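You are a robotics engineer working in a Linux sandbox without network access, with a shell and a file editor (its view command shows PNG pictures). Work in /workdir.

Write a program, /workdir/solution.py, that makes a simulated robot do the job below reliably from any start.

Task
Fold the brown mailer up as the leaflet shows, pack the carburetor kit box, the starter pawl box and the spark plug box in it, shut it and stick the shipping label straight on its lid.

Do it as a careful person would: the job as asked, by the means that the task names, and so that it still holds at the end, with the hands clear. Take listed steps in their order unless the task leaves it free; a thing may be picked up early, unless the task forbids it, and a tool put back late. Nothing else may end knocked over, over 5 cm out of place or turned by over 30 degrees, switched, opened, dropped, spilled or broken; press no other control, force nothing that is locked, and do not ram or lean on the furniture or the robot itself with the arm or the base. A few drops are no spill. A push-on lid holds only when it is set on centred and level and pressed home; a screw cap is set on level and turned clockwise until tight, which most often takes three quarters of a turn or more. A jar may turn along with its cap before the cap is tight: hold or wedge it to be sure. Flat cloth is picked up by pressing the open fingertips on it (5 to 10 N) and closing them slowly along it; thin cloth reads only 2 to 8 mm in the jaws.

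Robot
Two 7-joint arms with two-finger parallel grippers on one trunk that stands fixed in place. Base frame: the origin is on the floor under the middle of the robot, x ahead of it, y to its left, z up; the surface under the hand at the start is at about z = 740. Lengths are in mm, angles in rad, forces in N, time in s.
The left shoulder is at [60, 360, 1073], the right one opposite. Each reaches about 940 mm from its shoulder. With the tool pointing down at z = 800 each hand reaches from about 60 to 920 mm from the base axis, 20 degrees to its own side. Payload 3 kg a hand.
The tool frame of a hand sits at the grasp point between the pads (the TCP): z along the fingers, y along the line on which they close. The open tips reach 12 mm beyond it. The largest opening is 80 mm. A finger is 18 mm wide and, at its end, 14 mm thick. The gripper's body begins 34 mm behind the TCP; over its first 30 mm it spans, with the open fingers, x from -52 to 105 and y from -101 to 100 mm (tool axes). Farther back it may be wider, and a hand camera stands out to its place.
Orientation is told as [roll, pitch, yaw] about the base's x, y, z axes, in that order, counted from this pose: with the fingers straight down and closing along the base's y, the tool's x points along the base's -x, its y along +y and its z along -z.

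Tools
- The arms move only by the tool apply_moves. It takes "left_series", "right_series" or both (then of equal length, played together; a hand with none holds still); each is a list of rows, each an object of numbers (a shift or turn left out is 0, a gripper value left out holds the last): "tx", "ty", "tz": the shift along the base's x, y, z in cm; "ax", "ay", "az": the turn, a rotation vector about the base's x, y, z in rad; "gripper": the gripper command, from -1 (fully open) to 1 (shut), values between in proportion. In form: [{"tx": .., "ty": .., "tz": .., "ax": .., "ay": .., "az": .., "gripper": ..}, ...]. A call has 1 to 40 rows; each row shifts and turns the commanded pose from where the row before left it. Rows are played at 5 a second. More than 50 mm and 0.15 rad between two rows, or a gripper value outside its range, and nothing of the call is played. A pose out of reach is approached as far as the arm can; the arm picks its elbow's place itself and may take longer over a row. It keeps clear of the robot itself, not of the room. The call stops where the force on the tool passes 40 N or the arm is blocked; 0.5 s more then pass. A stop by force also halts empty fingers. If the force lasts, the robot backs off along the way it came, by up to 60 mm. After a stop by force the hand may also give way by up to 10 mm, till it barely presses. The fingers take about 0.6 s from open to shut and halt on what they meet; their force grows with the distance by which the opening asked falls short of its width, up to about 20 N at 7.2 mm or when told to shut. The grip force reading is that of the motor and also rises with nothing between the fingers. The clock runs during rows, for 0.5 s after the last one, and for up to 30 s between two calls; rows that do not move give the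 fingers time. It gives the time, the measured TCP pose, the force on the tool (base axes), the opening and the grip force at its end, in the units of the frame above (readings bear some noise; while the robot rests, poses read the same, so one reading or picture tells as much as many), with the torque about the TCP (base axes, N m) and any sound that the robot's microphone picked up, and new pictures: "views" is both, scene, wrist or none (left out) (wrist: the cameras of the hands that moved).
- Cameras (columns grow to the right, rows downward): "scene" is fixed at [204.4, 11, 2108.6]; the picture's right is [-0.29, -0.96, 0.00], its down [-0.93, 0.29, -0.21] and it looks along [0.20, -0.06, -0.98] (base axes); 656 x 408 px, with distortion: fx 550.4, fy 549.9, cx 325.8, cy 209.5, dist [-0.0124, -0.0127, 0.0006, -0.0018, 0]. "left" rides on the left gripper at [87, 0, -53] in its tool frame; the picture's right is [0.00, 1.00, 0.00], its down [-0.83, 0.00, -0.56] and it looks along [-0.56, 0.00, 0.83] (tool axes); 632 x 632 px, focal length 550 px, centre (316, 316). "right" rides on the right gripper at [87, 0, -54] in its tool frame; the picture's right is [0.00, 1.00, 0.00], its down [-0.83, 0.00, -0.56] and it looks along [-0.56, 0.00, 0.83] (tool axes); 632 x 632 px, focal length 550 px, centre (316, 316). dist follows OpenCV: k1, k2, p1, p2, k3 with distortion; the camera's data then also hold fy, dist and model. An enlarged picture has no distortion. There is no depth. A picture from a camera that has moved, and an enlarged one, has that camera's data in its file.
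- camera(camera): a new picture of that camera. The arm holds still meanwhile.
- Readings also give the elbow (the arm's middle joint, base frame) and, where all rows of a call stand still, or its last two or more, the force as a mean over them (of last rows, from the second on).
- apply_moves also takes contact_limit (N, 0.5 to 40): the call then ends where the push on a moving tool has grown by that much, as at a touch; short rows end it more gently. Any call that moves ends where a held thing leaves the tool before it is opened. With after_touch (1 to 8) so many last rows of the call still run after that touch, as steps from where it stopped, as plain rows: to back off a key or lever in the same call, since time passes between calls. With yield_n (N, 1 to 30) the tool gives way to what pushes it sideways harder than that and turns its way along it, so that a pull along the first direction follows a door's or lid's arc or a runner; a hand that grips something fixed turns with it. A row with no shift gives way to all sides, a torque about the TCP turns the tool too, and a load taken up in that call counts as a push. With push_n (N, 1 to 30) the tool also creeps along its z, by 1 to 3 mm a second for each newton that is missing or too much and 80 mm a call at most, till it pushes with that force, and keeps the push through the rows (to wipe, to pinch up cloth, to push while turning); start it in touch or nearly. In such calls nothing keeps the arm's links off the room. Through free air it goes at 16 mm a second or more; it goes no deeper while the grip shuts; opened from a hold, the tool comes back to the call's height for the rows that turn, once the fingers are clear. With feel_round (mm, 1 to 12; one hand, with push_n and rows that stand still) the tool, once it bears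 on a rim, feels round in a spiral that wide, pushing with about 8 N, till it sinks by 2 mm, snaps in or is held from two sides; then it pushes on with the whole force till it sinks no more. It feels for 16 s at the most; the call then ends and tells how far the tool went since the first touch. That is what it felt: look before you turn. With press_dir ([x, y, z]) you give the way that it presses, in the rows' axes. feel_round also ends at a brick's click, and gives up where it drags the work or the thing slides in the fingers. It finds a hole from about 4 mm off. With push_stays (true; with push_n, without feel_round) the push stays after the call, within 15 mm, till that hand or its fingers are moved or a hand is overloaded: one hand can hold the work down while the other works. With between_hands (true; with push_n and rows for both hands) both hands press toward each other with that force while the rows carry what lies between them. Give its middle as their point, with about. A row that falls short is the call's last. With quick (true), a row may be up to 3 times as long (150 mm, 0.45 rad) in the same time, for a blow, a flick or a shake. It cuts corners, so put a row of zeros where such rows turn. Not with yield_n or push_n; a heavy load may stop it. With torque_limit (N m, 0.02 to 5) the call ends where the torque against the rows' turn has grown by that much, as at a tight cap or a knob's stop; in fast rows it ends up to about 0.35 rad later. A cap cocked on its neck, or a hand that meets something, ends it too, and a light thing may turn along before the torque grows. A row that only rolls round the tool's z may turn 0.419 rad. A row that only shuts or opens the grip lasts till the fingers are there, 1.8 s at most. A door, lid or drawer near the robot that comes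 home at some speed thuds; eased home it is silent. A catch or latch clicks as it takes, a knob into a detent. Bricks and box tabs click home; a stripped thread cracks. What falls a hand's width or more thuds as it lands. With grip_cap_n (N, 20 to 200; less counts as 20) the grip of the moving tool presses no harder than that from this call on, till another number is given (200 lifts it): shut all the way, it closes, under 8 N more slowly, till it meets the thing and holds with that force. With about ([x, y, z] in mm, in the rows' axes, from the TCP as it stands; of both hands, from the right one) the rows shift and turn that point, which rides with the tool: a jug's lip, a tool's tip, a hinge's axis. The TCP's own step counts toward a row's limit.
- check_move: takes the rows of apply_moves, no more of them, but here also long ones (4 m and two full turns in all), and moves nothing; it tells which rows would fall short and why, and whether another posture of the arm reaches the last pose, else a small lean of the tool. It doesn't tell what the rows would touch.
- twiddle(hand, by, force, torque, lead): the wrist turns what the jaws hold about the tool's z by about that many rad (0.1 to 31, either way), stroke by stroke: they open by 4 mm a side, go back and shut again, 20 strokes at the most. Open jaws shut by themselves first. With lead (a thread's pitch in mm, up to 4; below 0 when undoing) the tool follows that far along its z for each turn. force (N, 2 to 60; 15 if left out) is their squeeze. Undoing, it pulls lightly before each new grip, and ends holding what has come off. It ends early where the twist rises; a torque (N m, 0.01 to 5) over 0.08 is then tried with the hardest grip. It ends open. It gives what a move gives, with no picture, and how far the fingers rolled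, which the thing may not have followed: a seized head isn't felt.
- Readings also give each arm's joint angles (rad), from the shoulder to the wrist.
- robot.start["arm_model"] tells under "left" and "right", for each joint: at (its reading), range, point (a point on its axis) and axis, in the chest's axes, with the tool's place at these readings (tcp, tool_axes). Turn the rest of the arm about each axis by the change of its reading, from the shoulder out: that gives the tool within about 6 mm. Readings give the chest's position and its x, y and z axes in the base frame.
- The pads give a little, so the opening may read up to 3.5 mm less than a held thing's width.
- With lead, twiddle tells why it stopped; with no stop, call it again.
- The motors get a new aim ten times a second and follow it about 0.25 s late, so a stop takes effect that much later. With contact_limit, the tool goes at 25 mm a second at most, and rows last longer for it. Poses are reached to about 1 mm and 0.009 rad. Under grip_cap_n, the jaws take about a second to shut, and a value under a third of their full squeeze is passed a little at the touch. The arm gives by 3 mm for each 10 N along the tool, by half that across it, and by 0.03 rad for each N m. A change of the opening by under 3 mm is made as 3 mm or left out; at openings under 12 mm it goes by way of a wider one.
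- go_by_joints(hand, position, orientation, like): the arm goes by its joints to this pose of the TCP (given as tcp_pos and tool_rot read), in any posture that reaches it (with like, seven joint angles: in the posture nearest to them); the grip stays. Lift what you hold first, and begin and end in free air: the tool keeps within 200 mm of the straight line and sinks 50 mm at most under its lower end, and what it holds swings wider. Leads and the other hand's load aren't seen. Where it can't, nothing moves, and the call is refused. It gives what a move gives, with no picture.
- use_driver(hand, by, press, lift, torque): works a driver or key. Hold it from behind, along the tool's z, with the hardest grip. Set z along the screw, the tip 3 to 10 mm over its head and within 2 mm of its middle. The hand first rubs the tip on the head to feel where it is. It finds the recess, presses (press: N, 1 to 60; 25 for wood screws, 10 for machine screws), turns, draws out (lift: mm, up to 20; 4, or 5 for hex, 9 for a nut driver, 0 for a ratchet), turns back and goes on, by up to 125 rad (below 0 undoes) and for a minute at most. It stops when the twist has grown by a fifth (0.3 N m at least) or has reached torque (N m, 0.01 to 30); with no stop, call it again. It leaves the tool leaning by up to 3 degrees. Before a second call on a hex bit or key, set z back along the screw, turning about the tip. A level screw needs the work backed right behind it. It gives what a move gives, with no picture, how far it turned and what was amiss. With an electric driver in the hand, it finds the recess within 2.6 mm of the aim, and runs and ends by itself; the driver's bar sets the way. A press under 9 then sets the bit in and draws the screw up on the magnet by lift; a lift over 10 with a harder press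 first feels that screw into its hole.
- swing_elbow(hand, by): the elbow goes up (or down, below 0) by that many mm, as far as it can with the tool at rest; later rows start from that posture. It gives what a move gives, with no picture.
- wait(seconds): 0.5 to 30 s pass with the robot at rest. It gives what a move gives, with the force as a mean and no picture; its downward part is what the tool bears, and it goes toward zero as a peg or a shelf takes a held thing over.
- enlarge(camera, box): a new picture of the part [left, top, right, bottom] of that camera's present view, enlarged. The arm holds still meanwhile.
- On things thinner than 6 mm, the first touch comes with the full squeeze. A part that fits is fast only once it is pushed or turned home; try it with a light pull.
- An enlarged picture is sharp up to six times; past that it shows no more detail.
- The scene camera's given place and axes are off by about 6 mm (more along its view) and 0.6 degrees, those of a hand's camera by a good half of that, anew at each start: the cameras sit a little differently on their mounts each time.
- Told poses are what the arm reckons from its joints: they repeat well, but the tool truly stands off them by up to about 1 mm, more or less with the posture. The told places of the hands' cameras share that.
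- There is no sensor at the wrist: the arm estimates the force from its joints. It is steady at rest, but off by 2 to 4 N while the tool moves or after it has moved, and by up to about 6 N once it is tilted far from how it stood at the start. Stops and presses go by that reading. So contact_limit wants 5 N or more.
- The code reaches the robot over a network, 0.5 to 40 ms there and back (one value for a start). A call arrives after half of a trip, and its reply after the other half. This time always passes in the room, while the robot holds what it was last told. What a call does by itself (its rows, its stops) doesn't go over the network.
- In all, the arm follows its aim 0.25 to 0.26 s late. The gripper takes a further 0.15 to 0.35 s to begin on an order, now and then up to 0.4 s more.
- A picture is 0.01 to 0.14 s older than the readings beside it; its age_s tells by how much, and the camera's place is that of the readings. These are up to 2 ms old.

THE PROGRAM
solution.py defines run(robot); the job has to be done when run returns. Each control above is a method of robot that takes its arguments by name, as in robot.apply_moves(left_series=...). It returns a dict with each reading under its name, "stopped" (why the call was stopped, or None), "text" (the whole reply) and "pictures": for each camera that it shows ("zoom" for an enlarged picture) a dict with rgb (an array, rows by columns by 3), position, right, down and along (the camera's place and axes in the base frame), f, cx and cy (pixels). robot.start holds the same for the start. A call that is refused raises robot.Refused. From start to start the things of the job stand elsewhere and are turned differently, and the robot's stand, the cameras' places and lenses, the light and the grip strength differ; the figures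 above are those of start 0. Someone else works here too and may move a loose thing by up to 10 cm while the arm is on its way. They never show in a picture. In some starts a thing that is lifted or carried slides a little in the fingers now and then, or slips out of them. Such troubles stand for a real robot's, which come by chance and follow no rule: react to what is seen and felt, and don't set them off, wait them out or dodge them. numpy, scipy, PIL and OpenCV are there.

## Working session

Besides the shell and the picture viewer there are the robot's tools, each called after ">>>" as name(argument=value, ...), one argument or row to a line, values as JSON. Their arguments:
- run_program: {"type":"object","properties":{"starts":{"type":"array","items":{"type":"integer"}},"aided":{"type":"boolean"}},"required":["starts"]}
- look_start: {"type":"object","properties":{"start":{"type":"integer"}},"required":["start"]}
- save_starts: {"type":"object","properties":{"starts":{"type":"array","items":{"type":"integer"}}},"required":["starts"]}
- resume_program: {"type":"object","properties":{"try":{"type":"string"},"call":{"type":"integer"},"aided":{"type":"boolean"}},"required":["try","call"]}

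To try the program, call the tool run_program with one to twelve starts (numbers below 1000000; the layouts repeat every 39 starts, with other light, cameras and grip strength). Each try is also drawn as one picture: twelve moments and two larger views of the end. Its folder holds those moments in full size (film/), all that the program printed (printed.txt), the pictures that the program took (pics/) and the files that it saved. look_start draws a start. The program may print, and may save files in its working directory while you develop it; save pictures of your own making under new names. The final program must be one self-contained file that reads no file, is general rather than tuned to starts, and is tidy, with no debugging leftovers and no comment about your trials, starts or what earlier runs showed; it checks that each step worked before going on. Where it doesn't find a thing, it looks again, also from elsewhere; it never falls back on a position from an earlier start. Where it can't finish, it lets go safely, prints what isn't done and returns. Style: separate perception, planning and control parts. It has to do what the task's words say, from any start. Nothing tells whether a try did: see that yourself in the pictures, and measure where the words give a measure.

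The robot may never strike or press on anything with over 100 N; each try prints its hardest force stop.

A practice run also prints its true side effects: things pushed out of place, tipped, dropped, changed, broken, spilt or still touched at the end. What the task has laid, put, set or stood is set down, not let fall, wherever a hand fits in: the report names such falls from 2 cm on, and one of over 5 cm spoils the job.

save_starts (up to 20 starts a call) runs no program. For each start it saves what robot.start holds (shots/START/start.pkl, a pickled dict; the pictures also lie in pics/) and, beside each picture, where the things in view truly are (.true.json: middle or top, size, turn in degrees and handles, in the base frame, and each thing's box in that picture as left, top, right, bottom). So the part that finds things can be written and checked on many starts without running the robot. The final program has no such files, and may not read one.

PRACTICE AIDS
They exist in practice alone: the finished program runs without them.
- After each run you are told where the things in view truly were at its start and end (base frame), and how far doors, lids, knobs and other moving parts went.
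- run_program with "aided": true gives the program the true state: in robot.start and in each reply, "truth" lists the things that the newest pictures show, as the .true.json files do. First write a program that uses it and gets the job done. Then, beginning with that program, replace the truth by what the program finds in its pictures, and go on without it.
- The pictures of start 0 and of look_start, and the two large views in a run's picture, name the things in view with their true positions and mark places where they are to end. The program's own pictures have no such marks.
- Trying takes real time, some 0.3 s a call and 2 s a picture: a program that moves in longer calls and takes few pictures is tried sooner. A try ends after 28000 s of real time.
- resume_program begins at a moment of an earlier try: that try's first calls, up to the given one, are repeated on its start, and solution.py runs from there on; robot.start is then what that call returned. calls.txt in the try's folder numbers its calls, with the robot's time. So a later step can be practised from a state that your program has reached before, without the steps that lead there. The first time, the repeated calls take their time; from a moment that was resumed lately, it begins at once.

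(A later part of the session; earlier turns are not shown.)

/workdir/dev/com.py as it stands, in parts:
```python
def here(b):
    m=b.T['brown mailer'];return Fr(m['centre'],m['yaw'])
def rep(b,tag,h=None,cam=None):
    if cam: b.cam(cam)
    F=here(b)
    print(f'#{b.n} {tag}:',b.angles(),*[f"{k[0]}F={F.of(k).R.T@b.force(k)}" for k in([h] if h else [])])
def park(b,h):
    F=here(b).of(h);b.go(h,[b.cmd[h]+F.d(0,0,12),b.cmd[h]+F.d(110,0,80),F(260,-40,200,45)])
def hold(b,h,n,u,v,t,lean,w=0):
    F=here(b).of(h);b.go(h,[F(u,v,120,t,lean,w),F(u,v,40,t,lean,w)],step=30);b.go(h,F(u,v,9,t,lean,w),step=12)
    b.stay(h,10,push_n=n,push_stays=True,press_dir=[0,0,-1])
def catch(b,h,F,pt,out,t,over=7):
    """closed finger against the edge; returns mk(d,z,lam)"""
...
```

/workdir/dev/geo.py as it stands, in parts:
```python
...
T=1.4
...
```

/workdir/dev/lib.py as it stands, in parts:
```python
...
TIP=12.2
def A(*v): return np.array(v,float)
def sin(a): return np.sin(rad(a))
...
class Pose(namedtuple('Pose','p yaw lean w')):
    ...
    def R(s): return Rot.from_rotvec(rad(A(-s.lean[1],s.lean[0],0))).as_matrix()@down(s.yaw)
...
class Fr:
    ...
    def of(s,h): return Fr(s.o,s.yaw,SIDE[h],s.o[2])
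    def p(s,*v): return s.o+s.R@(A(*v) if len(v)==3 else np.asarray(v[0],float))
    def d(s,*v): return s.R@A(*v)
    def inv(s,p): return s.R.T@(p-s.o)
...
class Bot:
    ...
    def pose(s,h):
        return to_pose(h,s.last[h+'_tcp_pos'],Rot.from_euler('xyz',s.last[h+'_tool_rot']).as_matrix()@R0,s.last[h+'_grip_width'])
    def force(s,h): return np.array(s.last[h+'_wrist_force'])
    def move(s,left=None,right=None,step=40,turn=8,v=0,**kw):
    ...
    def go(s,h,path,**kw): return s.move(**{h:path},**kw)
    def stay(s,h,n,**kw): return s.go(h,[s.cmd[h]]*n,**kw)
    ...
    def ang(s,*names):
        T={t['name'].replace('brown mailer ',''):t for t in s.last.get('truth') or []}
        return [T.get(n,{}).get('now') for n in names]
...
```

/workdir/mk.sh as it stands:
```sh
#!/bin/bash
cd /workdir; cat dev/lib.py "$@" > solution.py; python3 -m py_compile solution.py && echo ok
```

>>> run_program(
  starts=[24],
  aided=true,
)

```text
start 24: the program ran to its end; ended at 50 s after 38 calls; force stops 0; side effects: po box is still touched; picture: runs/034_start24/film.png
truly, at the start (base frame, mm): brown mailer middle [501.0, -9.0, 741.0], turned -89.0 degrees; carburetor kit box middle [618.0, 336.0, 748.0], turned 94.0 degrees; brown mailer inside top [505.0, -9.0, 743.0], turned -89.0 degrees; starter pawl box middle [731.0, 319.0, 748.0], turned 43.0 degrees; spark plug box middle [448.0, 355.0, 751.0], turned -173.0 degrees; shipping label middle [490.0, -388.0, 815.0], turned -67.0 degrees; brown mailer right outer wall middle [504.0, -140.0, 741.0], turned to 0.0 degrees (shut 90.0, open 0.0); brown mailer right back ear middle [596.0, -130.0, 741.0], turned to 0.0 degrees (shut 90.0, open 0.0); brown mailer right wall top middle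 [505.0, -176.0, 741.0], turned to 0.0 degrees (shut 90.0, open 0.0); brown mailer left inner wall middle [496.0, 193.0, 741.0], turned to 0.0 degrees (shut 90.0, open 0.0); brown mailer right inner wall middle [505.0, -211.0, 741.0], turned to 0.0 degrees (shut 90.0, open 0.0); brown mailer back wall middle [595.0, -7.0, 741.0], turned to -0.0 degrees (shut 90.0, open 0.0); brown mailer left wall top middle [497.0, 158.0, 741.0], turned to 0.0 degrees (shut 90.0, open 0.0); brown mailer right lid wing middle [691.0, -116.0, 741.0], turned to 0.0 degrees (shut 90.0, open 0.0); brown mailer front wall middle [407.0, -11.0, 741.0], turned to 0.0 degrees (shut 90.0, open 0.0); brown mailer left outer wall middle [498.0, 122.0, 741.0], turned to 0.0 degrees (shut 90.0, open 0.0)
truly, at the end (base frame, mm): brown mailer middle [512.0, -9.0, 741.0], turned -91.0 degrees; carburetor kit box middle [618.0, 336.0, 748.0], turned 94.0 degrees; brown mailer inside top [516.0, -9.0, 743.0], turned -91.0 degrees; starter pawl box middle [731.0, 319.0, 748.0], turned 43.0 degrees; spark plug box middle [448.0, 355.0, 751.0], turned -173.0 degrees; shipping label middle [490.0, -388.0, 815.0], turned -67.0 degrees; brown mailer back wall middle [606.0, -11.0, 742.0], turned to 0.0 degrees (shut 90.0, open 0.0); brown mailer front wall middle [419.0, -7.0, 742.0], turned to 0.4 degrees (shut 90.0, open 0.0); brown mailer left front ear middle [422.0, 115.0, 742.0], turned to 0.0 degrees (shut 90.0, open 0.0); brown mailer left outer wall middle [515.0, 122.0, 742.0], turned to 0.0 degrees (shut 90.0, open 0.0); brown mailer left back ear middle [607.0, 112.0, 742.0], turned to 0.0 degrees (shut 90.0, open 0.0); brown mailer right outer wall middle [510.0, -140.0, 742.0], turned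 to 0.0 degrees (shut 90.0, open 0.0); brown mailer lid middle [699.0, -12.0, 742.0], turned to -0.0 degrees (shut 90.0, open 0.0); brown mailer right front ear middle [418.0, -130.0, 742.0], turned to 0.0 degrees (shut 90.0, open 0.0); brown mailer left wall top middle [515.0, 158.0, 742.0], turned to 0.0 degrees (shut 90.0, open 0.0); brown mailer left lid wing middle [701.0, 99.0, 742.0], turned to 0.0 degrees (shut 90.0, open 0.0)
truly, parts that move: brown mailer right outer wall turns from 90 (shut) to 0 (open) degrees: 0 at the start, 0 to 0 on the way, 0 at the end; brown mailer right back ear turns from 90 (shut) to 0 (open) degrees: 0 at the start, 0 to 0 on the way, 0 at the end; brown mailer right wall top turns from 90 (shut) to 0 (open) degrees: 0 at the start, 0 to 0 on the way, -0 at the end; brown mailer left inner wall turns from 90 (shut) to 0 (open) degrees: 0 at the start, 0 to 0 on the way, -0 at the end; brown mailer right inner wall turns from 90 (shut) to 0 (open) degrees: 0 at the start, 0 to 0 on the way, 0 at the end; brown mailer back wall turns from 90 (shut) to 0 (open) degrees: -0 at the start, -0 to -0 on the way, 0 at the end; brown mailer left wall top turns from 90 (shut) to 0 (open) degrees: 0 at the start, 0 to 0 on the way, 0 at the end; brown mailer right lid wing turns from 90 (shut) to 0 (open) degrees: 0 at the start, 0 to 0 on the way, 0 at the end
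#5 held:  | [501.0, -10.0, 741.0] -89.0 t0 rF=[ 4.3 -9.2 23.6]
catch table 0.0 z 1.0 0.1 d -5.6 N 9
up t 20.4 cmd d -10.0 z 6.3 | d -5.9 z 4.5 N 9.5 Fz -1.3 th 4.0 cz 4.5 [506.0, -9.0, 742.0] [0.0]
wait t 22.9 cmd d -10.0 z 6.3 | d -6.0 z 4.5 N 9.1 Fz -1.0 th 4.0 cz 4.5 [506.0, -9.0, 741.0] [0.0]
wait t 25.5 cmd d -10.0 z 6.3 | d -6.0 z 4.5 N 9.1 Fz -1.0 th 4.0 cz 4.5 [506.0, -9.0, 741.0] [0.0]
wait t 28.0 cmd d -10.0 z 6.3 | d -6.1 z 4.5 N 9.0 Fz -1.1 th 4.0 cz 4.5 [506.0, -9.0, 741.0] [0.0]
up t 28.8 cmd d -10.3 z 7.5 | d -6.1 z 4.8 N 9.2 Fz -1.7 th 4.3 cz 4.8 [506.0, -9.0, 742.0] [0.0]
up t 29.5 cmd d -10.6 z 8.7 | d -6.3 z 6.2 N 9.4 Fz -1.2 th 5.4 cz 6.1 [506.0, -9.0, 742.0] [0.0]
up t 30.3 cmd d -10.9 z 9.9 | d -11.0 z 9.5 N -1.5 Fz 1.6 th 0.5 cz 0.6 [506.0, -9.0, 741.0] [0.0]
off t 31.0 cmd d 12.0 z 30.0 | d 12.1 z 30.2 N -2.0 Fz 1.3 th 0.5 cz 0.6 [506.0, -9.0, 741.0] [0.0]
catch table 0.1 z 0.3 0.0 d -2.8 N 12
fast t 40.4 cmd d -21.0 z 30.9 | d -21.0 z 30.2 N 0.6 Fz 2.0 th -0.0 cz 0.0 [509.0, -9.0, 741.0] [0.0]
off t 41.2 cmd d 12.0 z 30.0 | d 12.2 z 29.8 N -1.8 Fz 1.5 th -0.0 cz 0.0 [509.0, -9.0, 741.0] [0.0]
catch table -0.1 z 0.2 0.2 d -0.4 N 18
fast t 49.4 cmd d -21.0 z 30.6 | d -20.7 z 30.7 N -1.0 Fz 0.1 th 0.4 cz 0.5 [512.0, -9.0, 741.0] [0.0]
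off t 50.2 cmd d 12.0 z 30.0 | d 12.2 z 29.7 N -0.1 Fz 0.7 th 0.4 cz 0.5 [512.0, -9.0, 741.0] [0.0]
```

```bash
cd /workdir; cat > dev/f1.py <<'E'
def catch(b,h,F,pt,out,t,over=7,pad=False):
    out=A(*out);o3=F.d(*out,0);l0=3.2 if pad else 0;zt=.3+13.3*sin(l0)
    def mk(d,z,lam=l0):
        P=F(*(A(*pt)+out*d),z,t,out*lam,80 if pad else 0)
        if pad: return P-P.R[:,1]*np.sign(P.R[:,1]@o3)*40
        return P+P.R[:,0]*np.sign(P.R[:,0]@o3)*9
    b.go(h,[mk(14,80),mk(14,25)],step=30);b.go(h,mk(9,5),step=8)
    b.go(h,mk(8,-3),step=2,contact_limit=5);z0=(b.pose(h).p-mk(8,0).p)[2]
    b.go(h,[mk(8,z0+2.5),mk(4,z0+1.5)],step=3);c=A(0,0,z0+1.5-(b.pose(h).p-mk(4,0).p)[2])
    zt=z0+.4
    b.go(h,mk(-over/2,zt)+c,step=4);dz=(b.pose(h).p-mk(0,0).p)[2];c[2]+=np.clip(zt-dz,-1,1)
    b.go(h,mk(-over,zt)+c,step=4);e=b.pose(h).p-mk(0,0).p
    print(f'catch table {z0:.1f} z {dz:.1f} {e[2]:.1f} d {e@o3:.1f} N {b.force(h)@o3:.0f}')
    return mk
def trial(b,h,pt,out,t,pad,parts,n=12,dz=5,N0=10):
    F=here(b).of(h);mk=catch(b,h,F,pt,out,t,6,pad);o3=F.d(*out,0)
    for i in range(n):
        N=b.force(h)@o3
        b.go(h,b.cmd[h]+dz*Z+o3*np.clip((N-N0)*.3-.25*i,-5,1),step=3,views='wrist');e=b.pose(h).p-mk(0,0).p;c=b.cmd[h].p-mk(0,0).p
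        print(f'cmd d {c@o3:.1f} z {c[2]:.1f} | d {e@o3:.1f} z {e[2]:.1f} N {b.force(h)@o3:.1f} Fz {b.force(h)[2]:.1f}',b.ang(*parts),b.T['brown mailer']['centre'])
        if b.force(h)@o3<1.5:break
    b.go(h,b.cmd[h]+o3*25+10*Z,views='scene');rep(b,'off')
def job(b):
    F=here(b);L=F.of('left')
    b.move(left=L(200,-20,200,0),right=F(200,10,200,0,(15,0)))
    hold(b,'right',24,-5,0,0,(15,0))
    trial(b,'left',(232.3,0),(1,0),0,True,['left outer wall','left wall top','left inner wall'])
    park(b,'left');park(b,'right')
    hold(b,'left',24,-5,0,0,(15,0))
    trial(b,'right',(232.3,-5),(1,0),90,False,['right outer wall','right wall top','right inner wall'])
E
./mk.sh dev/com.py dev/f1.py; python3 dev/dry.py 24 | tail -8
```

```text
ok
   DRY call 7: {'hands body/body': (11.1, 4)}
   DRY call 8: {'hands body/body': (7.1, 2)}
   DRY call 9: {'hands body/body': (0.1, 1)}
   DRY call 10: {'hands body/body': (-2.9, 0)}
   DRY call 11: {'hands body/body': (-6.1, 1)}
   DRY call 12: {'hands body/body': (18.3, 0)}
   DRY call 13: {'hands body/body': (17.6, 0)}
dry done 25 calls {'right': [0.17, 0.41, 0.03, 2.52, -0.06, 0.21, -1.34], 'left': [0.4, 0.63, 0.28, 2.18, 0.24, 0.2, 0.4]}
```

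>>> run_program(
  starts=[24],
  aided=true,
)

```text
start 24: the program ran to its end; ended at 53 s after 38 calls; force stops 1, the hardest at 43 N; side effects: po box is still touched; picture: runs/035_start24/film.png
truly, at the start (base frame, mm): brown mailer middle [501.0, -9.0, 741.0], turned -89.0 degrees; carburetor kit box middle [618.0, 336.0, 748.0], turned 94.0 degrees; brown mailer inside top [505.0, -9.0, 743.0], turned -89.0 degrees; starter pawl box middle [731.0, 319.0, 748.0], turned 43.0 degrees; spark plug box middle [448.0, 355.0, 751.0], turned -173.0 degrees; shipping label middle [490.0, -388.0, 815.0], turned -67.0 degrees; brown mailer right outer wall middle [504.0, -140.0, 741.0], turned to 0.0 degrees (shut 90.0, open 0.0); brown mailer right back ear middle [596.0, -130.0, 741.0], turned to 0.0 degrees (shut 90.0, open 0.0); brown mailer right wall top middle [505.0, -176.0, 741.0], turned to 0.0 degrees (shut 90.0, open 0.0); brown mailer left inner wall middle [496.0, 193.0, 741.0], turned to 0.0 degrees (shut 90.0, open 0.0); brown mailer right inner wall middle [505.0, -211.0, 741.0], turned to 0.0 degrees (shut 90.0, open 0.0); brown mailer back wall middle [595.0, -7.0, 741.0], turned to -0.0 degrees (shut 90.0, open 0.0); brown mailer left wall top middle [497.0, 158.0, 741.0], turned to 0.0 degrees (shut 90.0, open 0.0); brown mailer right lid wing middle [691.0, -116.0, 741.0], turned to 0.0 degrees (shut 90.0, open 0.0); brown mailer front wall middle [407.0, -11.0, 741.0], turned to 0.0 degrees (shut 90.0, open 0.0); brown mailer left outer wall middle [498.0, 122.0, 741.0], turned to 0.0 degrees (shut 90.0, open 0.0)
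truly, at the end (base frame, mm): brown mailer middle [503.0, -11.0, 741.0], turned -89.0 degrees; carburetor kit box middle [618.0, 336.0, 748.0], turned 94.0 degrees; starter pawl box middle [731.0, 319.0, 748.0], turned 43.0 degrees; spark plug box middle [448.0, 355.0, 751.0], turned -173.0 degrees; shipping label middle [490.0, -388.0, 815.0], turned -67.0 degrees; brown mailer right inner wall middle [508.0, -213.0, 742.0], turned to -0.0 degrees (shut 90.0, open 0.0); brown mailer back wall middle [597.0, -9.0, 741.0], turned to 0.0 degrees (shut 90.0, open 0.0); brown mailer right wall top middle [507.0, -178.0, 742.0], turned to -0.0 degrees (shut 90.0, open 0.0); brown mailer front wall middle [409.0, -14.0, 742.0], turned to 0.0 degrees (shut 90.0, open 0.0); label feeder middle [520.0, -376.0, 777.0], turned -67.0 degrees; brown mailer right outer wall middle [506.0, -142.0, 742.0], turned to 0.0 degrees (shut 90.0, open 0.0); brown mailer left outer wall middle [500.0, 120.0, 742.0], turned to 0.2 degrees (shut 90.0, open 0.0); brown mailer right back ear middle [599.0, -132.0, 742.0], turned to 0.0 degrees (shut 90.0, open 0.0); brown mailer right front ear middle [413.0, -136.0, 742.0], turned to 0.0 degrees (shut 90.0, open 0.0); brown mailer left back ear middle [593.0, 113.0, 742.0], turned to 0.0 degrees (shut 90.0, open 0.0); brown mailer left front ear middle [407.0, 109.0, 742.0], turned to 0.0 degrees (shut 90.0, open 0.0)
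truly, parts that move: brown mailer right outer wall turns from 90 (shut) to 0 (open) degrees: 0 at the start, 0 to 0 on the way, 0 at the end; brown mailer right back ear turns from 90 (shut) to 0 (open) degrees: 0 at the start, 0 to 0 on the way, 0 at the end; brown mailer right wall top turns from 90 (shut) to 0 (open) degrees: 0 at the start, 0 to 0 on the way, -0 at the end; brown mailer left inner wall turns from 90 (shut) to 0 (open) degrees: 0 at the start, -0.2 to 9.1 on the way, -0.2 at the end; brown mailer right inner wall turns from 90 (shut) to 0 (open) degrees: 0 at the start, 0 to 0 on the way, -0 at the end; brown mailer back wall turns from 90 (shut) to 0 (open) degrees: -0 at the start, -0 to -0 on the way, 0 at the end; brown mailer left wall top turns from 90 (shut) to 0 (open) degrees: 0 at the start, -0.3 to 8.8 on the way, -0.3 at the end; brown mailer right lid wing turns from 90 (shut) to 0 (open) degrees: 0 at the start, 0 to 0 on the way, 0 at the end
catch table 0.8 z 1.3 1.4 d -0.6 N 13
cmd d -5.2 z 6.2 | d -0.9 z 6.2 N 11.2 Fz 0.5 [-0.0, 2.1, 2.1] [502.0, -10.0, 741.0]
cmd d -5.1 z 11.2 | d -1.6 z 11.4 N 8.2 Fz -0.2 [-0.0, 4.2, 4.3] [502.0, -10.0, 741.0]
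cmd d -6.1 z 16.2 | d -2.4 z 17.0 N 9.8 Fz 1.5 [-0.0, 6.7, 6.9] [502.0, -11.0, 741.0]
cmd d -6.9 z 21.2 | d -3.9 z 21.9 N 8.5 Fz 1.4 [-0.0, 8.8, 9.1] [502.0, -11.0, 741.0]
cmd d -8.4 z 26.2 | d -8.8 z 26.3 N 2.5 Fz 0.6 [0.5, -0.3, -0.2] [502.0, -11.0, 741.0]
cmd d -11.9 z 31.2 | d -10.8 z 30.9 N 5.6 Fz -0.6 [0.5, -0.3, -0.2] [502.0, -11.0, 741.0]
cmd d -14.7 z 36.2 | d -12.3 z 34.3 N 9.0 Fz -2.5 [0.5, -0.3, -0.2] [502.0, -11.0, 741.0]
cmd d -16.7 z 41.2 | d -14.1 z 39.4 N 8.7 Fz -3.1 [0.4, -0.3, -0.2] [502.0, -11.0, 741.0]
cmd d -19.1 z 46.2 | d -15.9 z 44.3 N 10.8 Fz -3.9 [0.4, -0.3, -0.2] [502.0, -11.0, 741.0]
cmd d -21.1 z 51.2 | d -17.3 z 48.5 N 10.9 Fz -2.1 [0.3, -0.3, -0.2] [503.0, -11.0, 741.0]
cmd d -23.4 z 56.2 | d -19.3 z 54.1 N 11.6 Fz -2.7 [0.3, -0.3, -0.2] [503.0, -11.0, 741.0]
cmd d -25.7 z 61.2 | d -21.5 z 58.8 N 12.6 Fz -2.7 [0.3, -0.3, -0.2] [503.0, -12.0, 741.0]
#23 off:  | [503.0, -11.0, 741.0] -89.0 t0
catch table 7.6 z 12.3 12.2 d -0.2 N 17
cmd d -5.0 z 7.6 | d -4.4 z 13.0 N 3.4 Fz 13.2 [0.0, -0.0, -0.0] [503.0, -11.0, 741.0]
cmd d -7.2 z 12.6 | d -8.1 z 14.7 N 2.0 Fz 6.1 [0.0, -0.0, -0.0] [503.0, -11.0, 741.0]
cmd d -10.1 z 17.6 | d -11.5 z 17.5 N -0.2 Fz -0.6 [0.0, -0.0, -0.0] [503.0, -11.0, 741.0]
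#38 off:  | [503.0, -11.0, 741.0] -89.0 t0
```

```bash
cd /workdir; cat > dev/f1.py <<'E'
def pinch_edge(b,h,F,pt,out,t,w,over=6):
    """returns mk(d,z,which,roll,yaw,lam): finger corner `which` (+1/-1) at d outside the edge and z high"""
    out=A(*out);o3=F.d(*out,0);al=A(-out[1],out[0]);a3=F.d(*al,0);half=w/2+13.3
    def mk(d,z,k=1,roll=0,sw=0,lam=0):
        P=F(0,0,0,t+sw,out*lam+al*roll,w)
        c=P.R@A(-9*np.sign(P.R[:,0]@o3),k*half*np.sign(P.R[:,1]@a3),TIP)
        return P._replace(p=F.p(*(A(*pt)+out*d+al*k*half),z)-c)
    return mk,o3,a3,half
def trial(b,h,pt,out,t,w,parts,walk,z1=10,N0=11):
    F=here(b).of(h);mk,o3,a3,half=pinch_edge(b,h,F,pt,out,t,w);over=6
    sw=deg(2.5/half/2) if walk else 0
    b.go(h,[mk(14,80),mk(14,25)],step=30);b.go(h,mk(9,5),step=8)
    b.go(h,mk(8,-3),step=2,contact_limit=5);z0=(b.pose(h).p-mk(8,0).p)[2]
    m=lambda d,z:mk(d,z,1,0,sw)
    b.go(h,[m(8,z0+2.5),m(4,z0+1.5)],step=3);c=A(0,0,z0+1.5-(b.pose(h).p-m(4,0).p)[2]);zt=z0+.4
    b.go(h,m(-over/2,zt)+c,step=4);dz=(b.pose(h).p-m(0,0).p)[2];c[2]+=np.clip(zt-dz,-1,1)
    b.go(h,m(-over,zt)+c,step=4)
    def pr(tag):
        P=b.pose(h);cs=[F.inv(P.p+P.R@A(-9*np.sign(P.R[:,0]@o3),k*half*np.sign(P.R[:,1]@a3),TIP)) for k in(1,-1)]
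        print(tag,*[f'd {(q[:2]-pt)@out:.1f} z {q[2]:.1f} |' for q in cs],f'N {b.force(h)@o3:.1f} Fz {b.force(h)[2]:.1f}',b.ang(*parts),b.T['brown mailer']['centre'])
    pr('caught')
    if walk:
        roll=-deg(np.arcsin((z1-1.5)/half/2))
        b.go(h,mk(-over-.5,z1,1,roll,sw)+c,step=3,turn=2,views='wrist');pr('lifted')
        b.go(h,[mk(-over-.5,z1,1,roll,0)+c,mk(-over-.5,1.5,-1,roll,-sw)+c],turn=1,views='wrist');pr('stepped')
        for d,z,lam in((-10,5,10),(-16,10,20),(-22,12,25),(-30,16,25),(-40,22,25)):
            b.go(h,mk(d,z,-1,0,0,lam)+c,step=4,turn=4,views='wrist');pr('ramp')
    else:
      for i in range(10):
        N=b.force(h)@o3
        b.go(h,b.cmd[h]+4*Z+o3*np.clip((N-N0)*.3-.25*i,-5,1),step=3,views='wrist');pr('up')
        if b.force(h)@o3<1.5:break
    b.go(h,b.cmd[h]+o3*45+10*Z,views='scene');rep(b,'off')
def job(b):
    F=here(b);L=F.of('left')
    b.move(left=L(200,-20,200,0),right=F(200,10,200,0,(15,0)))
    hold(b,'right',24,10,0,90,(10,0))
    P=['left outer wall','left wall top','left inner wall']
    trial(b,'left',(232.3,0),(1,0),90,0,P,False,N0=13)
    trial(b,'left',(232.3,0),(1,0),90,14,P,True)
E
./mk.sh dev/com.py dev/f1.py; python3 dev/dry.py 24 -v| tail -22
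```

```text
ok
caught d -6.0 z -2.6 | d -6.0 z -2.6 | N 0.0 Fz 0.0 [0.0, 0.0, 0.0] [501.0, -9.0, 741.0]
up d -9.9 z 1.4 | d -9.9 z 1.4 | N 0.0 Fz 0.0 [0.0, 0.0, 0.0] [501.0, -9.0, 741.0]
#12 off:  | [501.0, -9.0, 741.0] -89.0 t0
caught d -6.0 z -2.6 | d -3.5 z -2.6 | N 0.0 Fz 0.0 [0.0, 0.0, 0.0] [501.0, -9.0, 741.0]
lifted d -6.5 z 10.0 | d -4.0 z 1.5 | N 0.0 Fz 0.0 [0.0, 0.0, 0.0] [501.0, -9.0, 741.0]
stepped d -4.0 z 10.0 | d -6.5 z 1.5 | N 0.0 Fz 0.0 [0.0, 0.0, 0.0] [501.0, -9.0, 741.0]
ramp d -10.0 z 5.0 | d -10.0 z 5.0 | N 0.0 Fz 0.0 [0.0, 0.0, 0.0] [501.0, -9.0, 741.0]
ramp d -16.0 z 10.0 | d -16.0 z 10.0 | N 0.0 Fz 0.0 [0.0, 0.0, 0.0] [501.0, -9.0, 741.0]
ramp d -22.0 z 12.0 | d -22.0 z 12.0 | N 0.0 Fz 0.0 [0.0, 0.0, 0.0] [501.0, -9.0, 741.0]
ramp d -30.0 z 16.0 | d -30.0 z 16.0 | N 0.0 Fz 0.0 [0.0, 0.0, 0.0] [501.0, -9.0, 741.0]
ramp d -40.0 z 22.0 | d -40.0 z 22.0 | N 0.0 Fz 0.0 [0.0, 0.0, 0.0] [501.0, -9.0, 741.0]
#26 off:  | [501.0, -9.0, 741.0] -89.0 t0
dry done 26 calls {'right': [0.46, 0.59, 0.18, 2.22, 0.19, 0.25, -1.16], 'left': [-0.83, 0.64, 0.85, 2.56, -0.17, 0.16, -1.46]}
```

>>> run_program(
  starts=[24],
  aided=true,
)

```text
start 24: the program ran to its end; ended at 19 s after 11 calls; force stops 1, the hardest at 40 N; side effects: po box is still touched; picture: runs/036_start24/film.png
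truly, at the start (base frame, mm): brown mailer middle [501.0, -9.0, 741.0], turned -89.0 degrees; carburetor kit box middle [618.0, 336.0, 748.0], turned 94.0 degrees; brown mailer inside top [505.0, -9.0, 743.0], turned -89.0 degrees; starter pawl box middle [731.0, 319.0, 748.0], turned 43.0 degrees; spark plug box middle [448.0, 355.0, 751.0], turned -173.0 degrees; shipping label middle [490.0, -388.0, 815.0], turned -67.0 degrees; brown mailer right outer wall middle [504.0, -140.0, 741.0], turned to 0.0 degrees (shut 90.0, open 0.0); brown mailer right back ear middle [596.0, -130.0, 741.0], turned to 0.0 degrees (shut 90.0, open 0.0); brown mailer right wall top middle [505.0, -176.0, 741.0], turned to 0.0 degrees (shut 90.0, open 0.0); brown mailer left inner wall middle [496.0, 193.0, 741.0], turned to 0.0 degrees (shut 90.0, open 0.0); brown mailer right inner wall middle [505.0, -211.0, 741.0], turned to 0.0 degrees (shut 90.0, open 0.0); brown mailer back wall middle [595.0, -7.0, 741.0], turned to -0.0 degrees (shut 90.0, open 0.0); brown mailer left wall top middle [497.0, 158.0, 741.0], turned to 0.0 degrees (shut 90.0, open 0.0); brown mailer right lid wing middle [691.0, -116.0, 741.0], turned to 0.0 degrees (shut 90.0, open 0.0); brown mailer front wall middle [407.0, -11.0, 741.0], turned to 0.0 degrees (shut 90.0, open 0.0); brown mailer left outer wall middle [498.0, 122.0, 741.0], turned to 0.0 degrees (shut 90.0, open 0.0)
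truly, at the end (base frame, mm): brown mailer middle [504.0, -10.0, 742.0], turned -89.0 degrees; carburetor kit box middle [618.0, 336.0, 748.0], turned 94.0 degrees; brown mailer inside top [508.0, -10.0, 743.0], turned -89.0 degrees; starter pawl box middle [731.0, 319.0, 748.0], turned 43.0 degrees; shipping label middle [490.0, -388.0, 815.0], turned -67.0 degrees; brown mailer left inner wall middle [499.0, 192.0, 742.0], turned to 0.3 degrees (shut 90.0, open 0.0); brown mailer left wall top middle [500.0, 156.0, 742.0], turned to 0.4 degrees (shut 90.0, open 0.0); brown mailer front wall middle [410.0, -13.0, 742.0], turned to 0.1 degrees (shut 90.0, open 0.0); brown mailer back wall middle [598.0, -8.0, 742.0], turned to -0.0 degrees (shut 90.0, open 0.0); brown mailer left outer wall middle [501.0, 121.0, 742.0], turned to 0.3 degrees (shut 90.0, open 0.0); brown mailer right outer wall middle [507.0, -141.0, 742.0], turned to 0.0 degrees (shut 90.0, open 0.0); brown mailer right back ear middle [599.0, -131.0, 742.0], turned to 0.0 degrees (shut 90.0, open 0.0); brown mailer left front ear middle [408.0, 110.0, 742.0], turned to 0.0 degrees (shut 90.0, open 0.0); brown mailer left back ear middle [593.0, 114.0, 742.0], turned to 0.0 degrees (shut 90.0, open 0.0); brown mailer right wall top middle [508.0, -177.0, 742.0], turned to -0.0 degrees (shut 90.0, open 0.0); brown mailer lid middle [690.0, -6.0, 741.0], turned to -0.0 degrees (shut 90.0, open 0.0)
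truly, parts that move: brown mailer right outer wall turns from 90 (shut) to 0 (open) degrees: 0 at the start, 0 to 0 on the way, 0 at the end; brown mailer right back ear turns from 90 (shut) to 0 (open) degrees: 0 at the start, 0 to 0 on the way, 0 at the end; brown mailer right wall top turns from 90 (shut) to 0 (open) degrees: 0 at the start, 0 to 0 on the way, -0 at the end; brown mailer left inner wall turns from 90 (shut) to 0 (open) degrees: 0 at the start, 0 to 0.3 on the way, 0.3 at the end; brown mailer right inner wall turns from 90 (shut) to 0 (open) degrees: 0 at the start, 0 to 0 on the way, 0 at the end; brown mailer back wall turns from 90 (shut) to 0 (open) degrees: -0 at the start, -0 to -0 on the way, -0 at the end; brown mailer left wall top turns from 90 (shut) to 0 (open) degrees: 0 at the start, 0 to 0.4 on the way, 0.4 at the end; brown mailer right lid wing turns from 90 (shut) to 0 (open) degrees: 0 at the start, 0 to 0 on the way, 0 at the end
caught d 0.9 z 0.6 | d 0.8 z 0.6 | N 14.4 Fz 3.8 [0.0, -0.0, 0.0] [502.0, -9.0, 741.0]
#11 t=18.6 L p=[497.4 232.7 753.4] e=[ 0.5  6.  -3.6] F=[ 0.9 -0.1  0.8] w=0.0 q=[ 0.1  0.5  0.1  2.5 -0.3  0.2 -1.1] STOP stopped in row 2 (right hand): the force on the tool passed its limit at 40 N (the readings are from after the stop); the commanded pose is 
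ENDED stopped in row 2 (right hand): the force on the tool passed its limit at 40 N (the readings are from after the stop); the commanded pose is now the measured one
```

```bash
cd /workdir; python3 - <<'E'
s=open('dev/com.py').read()
s=s.replace("""    b.stay(h,10,push_n=n,push_stays=True,press_dir=[0,0,-1])
""","""    kw=dict(push_n=n,push_stays=True,press_dir=[0,0,-1])
    b.stay(h,10,**kw);f=b.force(h)
    c=b.cmd[h]+f*A(.35,.35,0);b.go(h,[c]*4,**kw);print('hold',f,b.force(h))
""")
open('dev/com.py','w').write(s)
s=open('dev/f1.py').read()
s=s.replace("24,10,0,90","20,10,0,90").replace("over=6\n    sw","over=5\n    sw").replace("N0=13","N0=12")
s=s.replace("b.T['brown mailer']['centre'])","b.T['brown mailer']['centre'],b.force(OTHER[h]))")
open('dev/f1.py','w').write(s)
E
./mk.sh dev/com.py dev/f1.py; python3 dev/dry.py 24 | tail -22
```

```text
ok
dry done 27 calls {'right': [0.46, 0.59, 0.18, 2.22, 0.19, 0.25, -1.16], 'left': [-0.83, 0.64, 0.85, 2.56, -0.17, 0.16, -1.46]}
```

>>> resume_program(
  try="runs/036_start24",
  call=1,
  aided=true,
)

```text
start 24: the program ran to its end; ended at 38 s after 25 calls; force stops 1, the hardest at 40 N; side effects: po box is still touched; po box left inner is still touched; picture: runs/037_start24/film.png
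truly, at the start (base frame, mm): brown mailer middle [501.0, -9.0, 741.0], turned -89.0 degrees; carburetor kit box middle [618.0, 336.0, 748.0], turned 94.0 degrees; brown mailer inside top [505.0, -9.0, 743.0], turned -89.0 degrees; starter pawl box middle [731.0, 319.0, 748.0], turned 43.0 degrees; spark plug box middle [448.0, 355.0, 751.0], turned -173.0 degrees; shipping label middle [490.0, -388.0, 815.0], turned -67.0 degrees; brown mailer right outer wall middle [504.0, -140.0, 741.0], turned to 0.0 degrees (shut 90.0, open 0.0); brown mailer right back ear middle [596.0, -130.0, 741.0], turned to 0.0 degrees (shut 90.0, open 0.0); brown mailer right wall top middle [505.0, -176.0, 741.0], turned to 0.0 degrees (shut 90.0, open 0.0); brown mailer left inner wall middle [496.0, 193.0, 741.0], turned to 0.0 degrees (shut 90.0, open 0.0); brown mailer right inner wall middle [505.0, -211.0, 741.0], turned to 0.0 degrees (shut 90.0, open 0.0); brown mailer back wall middle [595.0, -7.0, 741.0], turned to -0.0 degrees (shut 90.0, open 0.0); brown mailer left wall top middle [497.0, 158.0, 741.0], turned to 0.0 degrees (shut 90.0, open 0.0); brown mailer right lid wing middle [691.0, -116.0, 741.0], turned to 0.0 degrees (shut 90.0, open 0.0); brown mailer front wall middle [407.0, -11.0, 741.0], turned to 0.0 degrees (shut 90.0, open 0.0); brown mailer left outer wall middle [498.0, 122.0, 741.0], turned to 0.0 degrees (shut 90.0, open 0.0)
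truly, at the end (base frame, mm): brown mailer middle [502.0, -19.0, 741.0], turned -89.0 degrees; carburetor kit box middle [618.0, 336.0, 748.0], turned 94.0 degrees; brown mailer inside top [506.0, -19.0, 743.0], turned -89.0 degrees; starter pawl box middle [731.0, 319.0, 748.0], turned 43.0 degrees; shipping label middle [490.0, -388.0, 815.0], turned -67.0 degrees; brown mailer left inner wall middle [499.0, 182.0, 752.0], turned to 4.9 degrees (shut 90.0, open 0.0); brown mailer left wall top middle [499.0, 147.0, 745.0], turned to 5.0 degrees (shut 90.0, open 0.0); brown mailer front wall middle [408.0, -21.0, 742.0], turned to 0.0 degrees (shut 90.0, open 0.0); brown mailer back wall middle [596.0, -18.0, 741.0], turned to -0.0 degrees (shut 90.0, open 0.0); brown mailer left outer wall middle [500.0, 112.0, 743.0], turned to 2.3 degrees (shut 90.0, open 0.0); brown mailer right outer wall middle [504.0, -150.0, 742.0], turned to 0.0 degrees (shut 90.0, open 0.0); brown mailer right back ear middle [596.0, -140.0, 742.0], turned to 0.0 degrees (shut 90.0, open 0.0); brown mailer left back ear middle [593.0, 104.0, 742.0], turned to 0.0 degrees (shut 90.0, open 0.0); brown mailer left front ear middle [407.0, 102.0, 742.0], turned to 0.0 degrees (shut 90.0, open 0.0); brown mailer right wall top middle [504.0, -186.0, 742.0], turned to -0.0 degrees (shut 90.0, open 0.0); brown mailer lid middle [688.0, -17.0, 742.0], turned to 0.0 degrees (shut 90.0, open 0.0)
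truly, parts that move: brown mailer right outer wall turns from 90 (shut) to 0 (open) degrees: 0 at the start, 0 to 0 on the way, 0 at the end; brown mailer right back ear turns from 90 (shut) to 0 (open) degrees: 0 at the start, 0 to 0 on the way, 0 at the end; brown mailer right wall top turns from 90 (shut) to 0 (open) degrees: 0 at the start, 0 to 0 on the way, -0 at the end; brown mailer left inner wall turns from 90 (shut) to 0 (open) degrees: 0 at the start, 0 to 5.2 on the way, 4.9 at the end; brown mailer right inner wall turns from 90 (shut) to 0 (open) degrees: 0 at the start, 0 to 0 on the way, 0 at the end; brown mailer back wall turns from 90 (shut) to 0 (open) degrees: -0 at the start, -0 to -0 on the way, -0 at the end; brown mailer left wall top turns from 90 (shut) to 0 (open) degrees: 0 at the start, 0 to 5.1 on the way, 5 at the end; brown mailer right lid wing turns from 90 (shut) to 0 (open) degrees: 0 at the start, 0 to 0 on the way, 0 at the end
hold [-4.4 -3.7 18. ] [-1.7  0.8 19.1]
caught d -0.3 z 0.8 | d -0.5 z 0.7 | N 12.0 Fz 2.7 [0.0, -0.0, 0.0] [501.0, -10.0, 741.0] [-1.5 -2.  20.7]
up d -0.4 z 3.9 | d -0.6 z 3.8 | N 9.9 Fz 1.8 [1.2, 0.3, 0.1] [501.0, -10.0, 741.0] [-1.9 -3.3 19.9]
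up d -0.7 z 7.8 | d -0.9 z 7.7 | N 11.8 Fz 1.6 [1.2, 1.9, 1.8] [501.0, -11.0, 741.0] [-1.7 -3.6 19.9]
up d -6.2 z 12.3 | d -6.3 z 12.2 | N 0.4 Fz 0.3 [-0.0, 1.0, 1.1] [501.0, -11.0, 741.0] [-2.3 -3.4 20.7]
#15 off: Linner=1 Ltop=1 | [501.0, -11.0, 741.0] -89.0 t0
caught d 0.3 z 0.5 | d 2.5 z 0.6 | N 12.3 Fz 1.3 [-0.0, 0.7, 1.0] [502.0, -11.0, 741.0] [-1.5 -3.8 20.3]
lifted d -1.9 z 9.2 | d 0.3 z 1.1 | N 8.1 Fz 1.4 [2.1, 2.0, 1.7] [502.0, -13.0, 741.0] [-2.4 -5.4 20.5]
stepped d -0.6 z 10.4 | d -3.0 z 1.7 | N 7.1 Fz 0.1 [-0.0, 4.0, 4.4] [501.0, -14.0, 741.0] [-1.8 -7.1 18.3]
ramp d -5.4 z 5.4 | d -5.5 z 5.3 | N 12.0 Fz 0.6 [-0.0, 5.1, 5.2] [501.0, -16.0, 741.0] [-2.4 -7.1 20.5]
#25 t=37.9 L p=[497.8 223.2 758.9] e=[0.8 5.3 0.3] F=[0.5 2.3 0.8] w=13.0 q=[-0.6  0.6  0.7  2.5 -0.3  0.1 -1.3] STOP stopped in row 3 (right hand): the force on the tool passed its limit at 40 N (the readings are from after the stop); the commanded pose is 
ENDED stopped in row 3 (right hand): the force on the tool passed its limit at 40 N (the readings are from after the stop); the commanded pose is now the measured one
```

```bash
cd /workdir; for r in 016 017 018; do echo == $r; head -c 2500 runs/${r}_start24/printed.txt; done
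```

```text
== 016
#3 t=4.8 R p=[502.   -7.7 755. ] e=[1.  1.3 4. ] F=[-3.4 -0.7  9.8] w=0.0 
#4 t=7.4 R p=[453.4  -8.  755.1] e=[2.4 1.  4.1] F=[ 2.5 -0.2  4.8] w=0.0 
   ANG {'front wall': 0.0, 'back wall': -0.0, 'left outer wall': 0.0, 'left front ear': 0.0, 'left back ear': 0.0, 'left wall top': 0.0, 'left inner wall': 0.0, 'lid': 0.0, 'left lid wing': 0.0, 'right lid wing': 0.0} [([459.0, -8.0, 741.0], -89.0, 0)]
#5 t=8.3 R p=[446.9  -8.1 755. ] e=[2.9 0.9 4. ] F=[ 3.3 -1.4  8.1] w=0.0 
   ANG {'front wall': 0.0, 'back wall': -0.0, 'left outer wall': 0.0, 'left front ear': 0.0, 'left back ear': 0.0, 'left wall top': 0.0, 'left inner wall': 0.0, 'lid': 0.0, 'left lid wing': 0.0, 'right lid wing': 0.0} [([454.0, -8.0, 741.0], -89.0, 0)]
#7 t=13.0 R p=[485.4 -47.2 757.6] e=[0.7 0.3 6.6] F=[-3.8 -1.8 18.1] w=0.0 
#8 t=15.3 L p=[353.8  30.1 772.6] e=[ 0.  -0.2  0.5] F=[0.2 0.1 0.4] w=79.9 
#9 t=17.0 L p=[353.7  30.5 750.5] e=[-0.1  0.2  0.4] F=[-0.8 -0.6  0.5] w=79.9 
#10 t=18.5 L p=[365.6  30.6 751.4] e=[-2.1  0.1  0.3] F=[-2.8 -0.2 -0.9] w=79.9 
6 tip [ -40.4 -122.8   -5.2] ang 5.4 [-2.5  1.2 -1.5] [-2.7 -1.5 17.7] 19.9 [454.0, -8.0, 741.0]
15 tip [ -40.2 -121.3    4.8] ang 13.5 [-3.3  3.6 -2.4] [-2.4 -1.3 17.5] 21.2 [454.0, -8.0, 742.0]
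30 tip [ -40.6 -115.4   18.9] ang 26.9 [-4.9  2.2 -2.2] [-1.  -1.2 17.2] 22.6 [455.0, -8.0, 742.0]
45 tip [ -40.5 -106.1   32.6] ang 41.8 [-5.5  3.5 -0.2] [-0.9 -1.1 17.1] 24.0 [455.0, -8.0, 741.0]
60 tip [-40.  -93.2  43.6] ang 57.2 [-5.8  0.8  1.9] [-0.8 -1.1 17.3] 25.3 [455.0, -8.0, 741.0]
free tip [ -39.7 -135.7   40.7] ang 25.5 [ 1.2 -0.9  1.9] [-0.6 -1.1 16.8] 27.7 [455.0, -8.0, 741.0]
== 017
later tip [ -39.7 -136.4   40.6] ang 25.5 [ 1.2 -0.9  1.9] [-0.6 -1.1 16.8] 27.7 [455.0, -8.0, 741.0]
57 tip [-39.7 -96.8  44.7] ang 54.6 [-5.4  0.3  1.7] [-0.3 -0.6 17.2] 41.1 [455.0, -8.0, 741.0]
   free tip [ -40.  -135.    44.4] ang 26.7 [ 3.  -2.   0.2] [-0.5 -0.5 16.9] 43.3 [455.0, -8.0, 741.0]
75 tip [-40.  -78.5  53. ] ang 72.5 [-2.3 -1.2  2. ] [ 0.1 -0.9 17.3] 46.6 [456.0, -8.0, 741.0]
   free tip [ -40.3 -135.    44. ] ang 34.5 [1.9 0.  0.1] [ 0.1 -0.4 16.7] 49.4 [456.0, -8.0, 741.0]
90 tip [-41.2 -66.2  54. ] ang 79.6 [-8.4  2.8 -1.1] [ 4.2 -2.3 15.4] 53.0 [459.0, -8.0, 741.0]
   free tip [ -40.1 -135.1   44.1] ang 39.4 [ 0.  -2.   1.6] [ 2.7 -2.2 15.6] 56.2 [459.0, -8.0, 741.0]
90 tip [-40.4 -65.7  55.3] ang 79.4 [-8.3  0.7  3.8] [ 4.6 -1.2 15.8] 59.7 [460.0, -7.0, 741.0]
   free tip [ -39.9 -135.1   44.3] ang 41.4 [ 1.2 -0.2  0.9] [ 3.8 -1.6 16.2] 62.9 [460.0, -7.0, 741.0]
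105 tip [-41.7 -55.   53.7] ang 81.2 [-17.1   5.1   7.4] [10.6 -4.2 14.4] 66.8 [466.0, -9.0, 741.0]
   free tip [ -40.4 -134.7   44.5] ang 43.7 [0.7 1.2 1.3] [ 4.  -5.5 16.1] 70.2 [464.0, -9.0, 741.0]
120 tip [-42.  -41.8  48.2] ang 81.1 [-17.2   7.1   6.9] [12.8 -6.9 15.1] 74.7 [475.0, -12.0, 741.0]
   free tip [ -40.4 -134.9   44.7] ang 44.9 [ 0.3 -1.3  0.4] [ 4.4 -5.1 15.8] 78.7 [473.0, -11.0, 741.0]
135 tip [-40.  -24.4  39.2] ang 44.9 [-0.9 -1.2  1.7] [ 3.7 -5.6 16.6] 83.8 [473.0, -11.0, 741.0]
   free tip [ -40.6 -135.    44.1] ang 44.9 [-0.2  0.4 -0.2] [ 3.7 -5.  16.1] 88.4 [473.0, -11.0, 741.0]
150 tip [-40.4 -15.9  28.4] ang 44.9 [ 1.3 -1.9  1. ] [ 3.8 -5.1 16.4] 94.1 [473.0, -11.0, 741.0]
   free tip [ -40.4 -134.6   43.5] ang 44.9 [ 2.6 -0.7  0.2] [ 3.6 -5.1 15.8] 99.2 [473.0, -11.0, 741.0]
160 tip [-40.4 -11.9  20.4] ang 44.9 [1.3 0.  0.7] [ 3.4 -4.9 16.5] 105.3 [473.0, -11.0, 741.0]
   free tip [ -41.  -134.6   43.4] ang 44.9 [ 1.4 -0.7  1. ] [ 3.2 -4.8 16.1] 110.9 [473.0, -10.0, 741.0]
free later tip [ -41.  -134.6   43.4] ang 44.9 [ 1.4 -0.7  1. ] [ 3.2 -4.8 16.1] 110.9 [473.0, -10.0, 741.0]
free later tip [ -41.  -134.6   43.4] ang 44.9 [ 1.4 -0.7  1. ] [ 3.2 -4.8 16.1] 110.9 [473.0, -10.0, 741.0]
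== 018
#4 t=38.2 R p=[505.8 -26.  757. ] e=[-1.5  1.1  7. ] F=[-8.8 -8.3 36.2] w=0.0 
start tip [ -39.5 -140.    24.8] ang 25.5 [ 2.1 -0.6  0.2] [-8.8 -7.6 36.1] 39.4 [455.0, -7.0, 742.0]
#7 t=42.1 L p=[364.7  30.  802. ] e=[0. 0. 0.] F=[-0.7 -1.1 -0.4] w=0.0 STOP stopped in row 11 (right hand): the force on the tool passed its limit at 41 N (the readin
90 tip [-39.6 -75.7  55.9] ang 46.4 [-0.7 -1.1 -0.4] [ 3.5 -0.5  5.7] 42.1 [459.0, -5.0, 755.0]
   free tip [ -40.7 -120.3   17.9] ang 27.6 [ 1.2 -1.2  0.1] [ 0.  -0.2 -0.5] 44.8 [456.0, -5.0, 742.0]
90 tip [-40.9 -64.3  59.2] ang 60.0 [-4.3  0.6  1.4] [ 2.9 -0.8  2.2] 47.6 [478.0, -7.0, 744.0]
 held 10 tip [-40.9 -64.3  59.2] ang 60.0 [-3.8  0.3  1.1] [ 2.6 -0.8  2. ] 58.2 [478.0, -7.0, 744.0]
   free tip [ -40.  -120.1   17.6] ang 32.6 [ 1.  -1.6  0.8] [ 0.5 -0.1 -0.4] 61.0 [478.0, -7.0, 742.0]
90 tip [-39.9 -63.5  58.1] ang 32.6 [ 1.2 -0.3  0.2] [ 0.1 -0.2 -0.4] 63.6 [478.0, -7.0, 742.0]
 held 30 tip [-40.  -63.5  58.1] ang 32.6 [ 1.  -0.5  0.3] [-0.1 -0.1 -0.6] 94.1 [478.0, -7.0, 741.0]
   free tip [ -40.6 -117.2   24.8] ang 32.6 [0.6 0.2 1.2] [ 0.   0.  -0.6] 96.7 [478.0, -7.0, 741.0]
90 tip [-40.3 -63.6  58.7] ang 32.6 [ 1.2 -1.4  0.6] [-0.3 -0.2 -0.3] 99.3 [478.0, -7.0, 742.0]
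 held 60 tip [-40.3 -63.7  58.7] ang 32.6 [ 1.2 -1.4  0.7] [-0.3  0.  -0.6] 160.4 [478.0, -7.0, 741.0]
   free tip [ -40.3 -117.5   24.6] ang 32.6 [ 1.7 -1.2  1.3] [-0.3  0.1 -0.6] 163.0 [478.0, -7.0, 742.0]
110 tip [-40.8 -43.9  55.3] ang 32.6 [ 2.9 -0.9 -0.6] [-0.7  0.  -0.5] 166.2 [478.0, -7.0, 741.0]
   free tip [ -40.5 -117.3   23.9] ang 32.6 [ 2.1 -0.9  0.3] [-0.7  0.1 -0.4] 169.3 [478.0, -7.0, 742.0]
130 tip [-40.5 -26.6  45.3] ang 32.6 [0.8 0.1 1.4] [-0.8  0.  -0.3] 173.1 [478.0, -7.0, 741.0]
   free tip [ -40.7 -117.6   23.2] ang 32.6 [ 1.6 -1.5  1.4] [-1.5 -0.4  2.3] 177.0 [478.0, -7.0, 741.0]
150 tip [-40.7 -13.7  31.1] ang 32.6 [ 1.2 -0.2 -0.2] [-0.8  0.  -0.3] 181.3 [478.0, -7.0, 741.0]
   free tip [ -40.7 -118.3   22.1] ang 32.6 [ 1.2 -0.6  1.4] [-0.9 -0.1 -0.2] 185.7 [478.0, -7.0, 741.0]
165 tip [-40.5  -7.1  17.3] ang 32.6 [ 2.2 -0.9  0.4] [-0.9 -0.1 -0.3] 190.5 [478.0, -7.0, 741.0]
   free tip [ -40.8 -118.5   22.9] ang 32.6 [ 0.3 -0.7  1.5] [-0.7  0.1 -0.7] 195.3 [479.0, -7.0, 741.0]
165 tip [-40.9  -7.4  17.1] ang 32.6 [ 1.3 -1.9  1.5] [-0.6  0.1 -0.8] 200.1 [479.0, -7.0, 741.0]
 held 30 tip [-41.   -7.5  17.2] ang 32.5 [ 1.4 -1.9  1.2] [-0.7 -0.1 -0.8] 230.6 [479.0, -7.0, 741.0]
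   free tip [ -40.1 -118.    22.9] a
```

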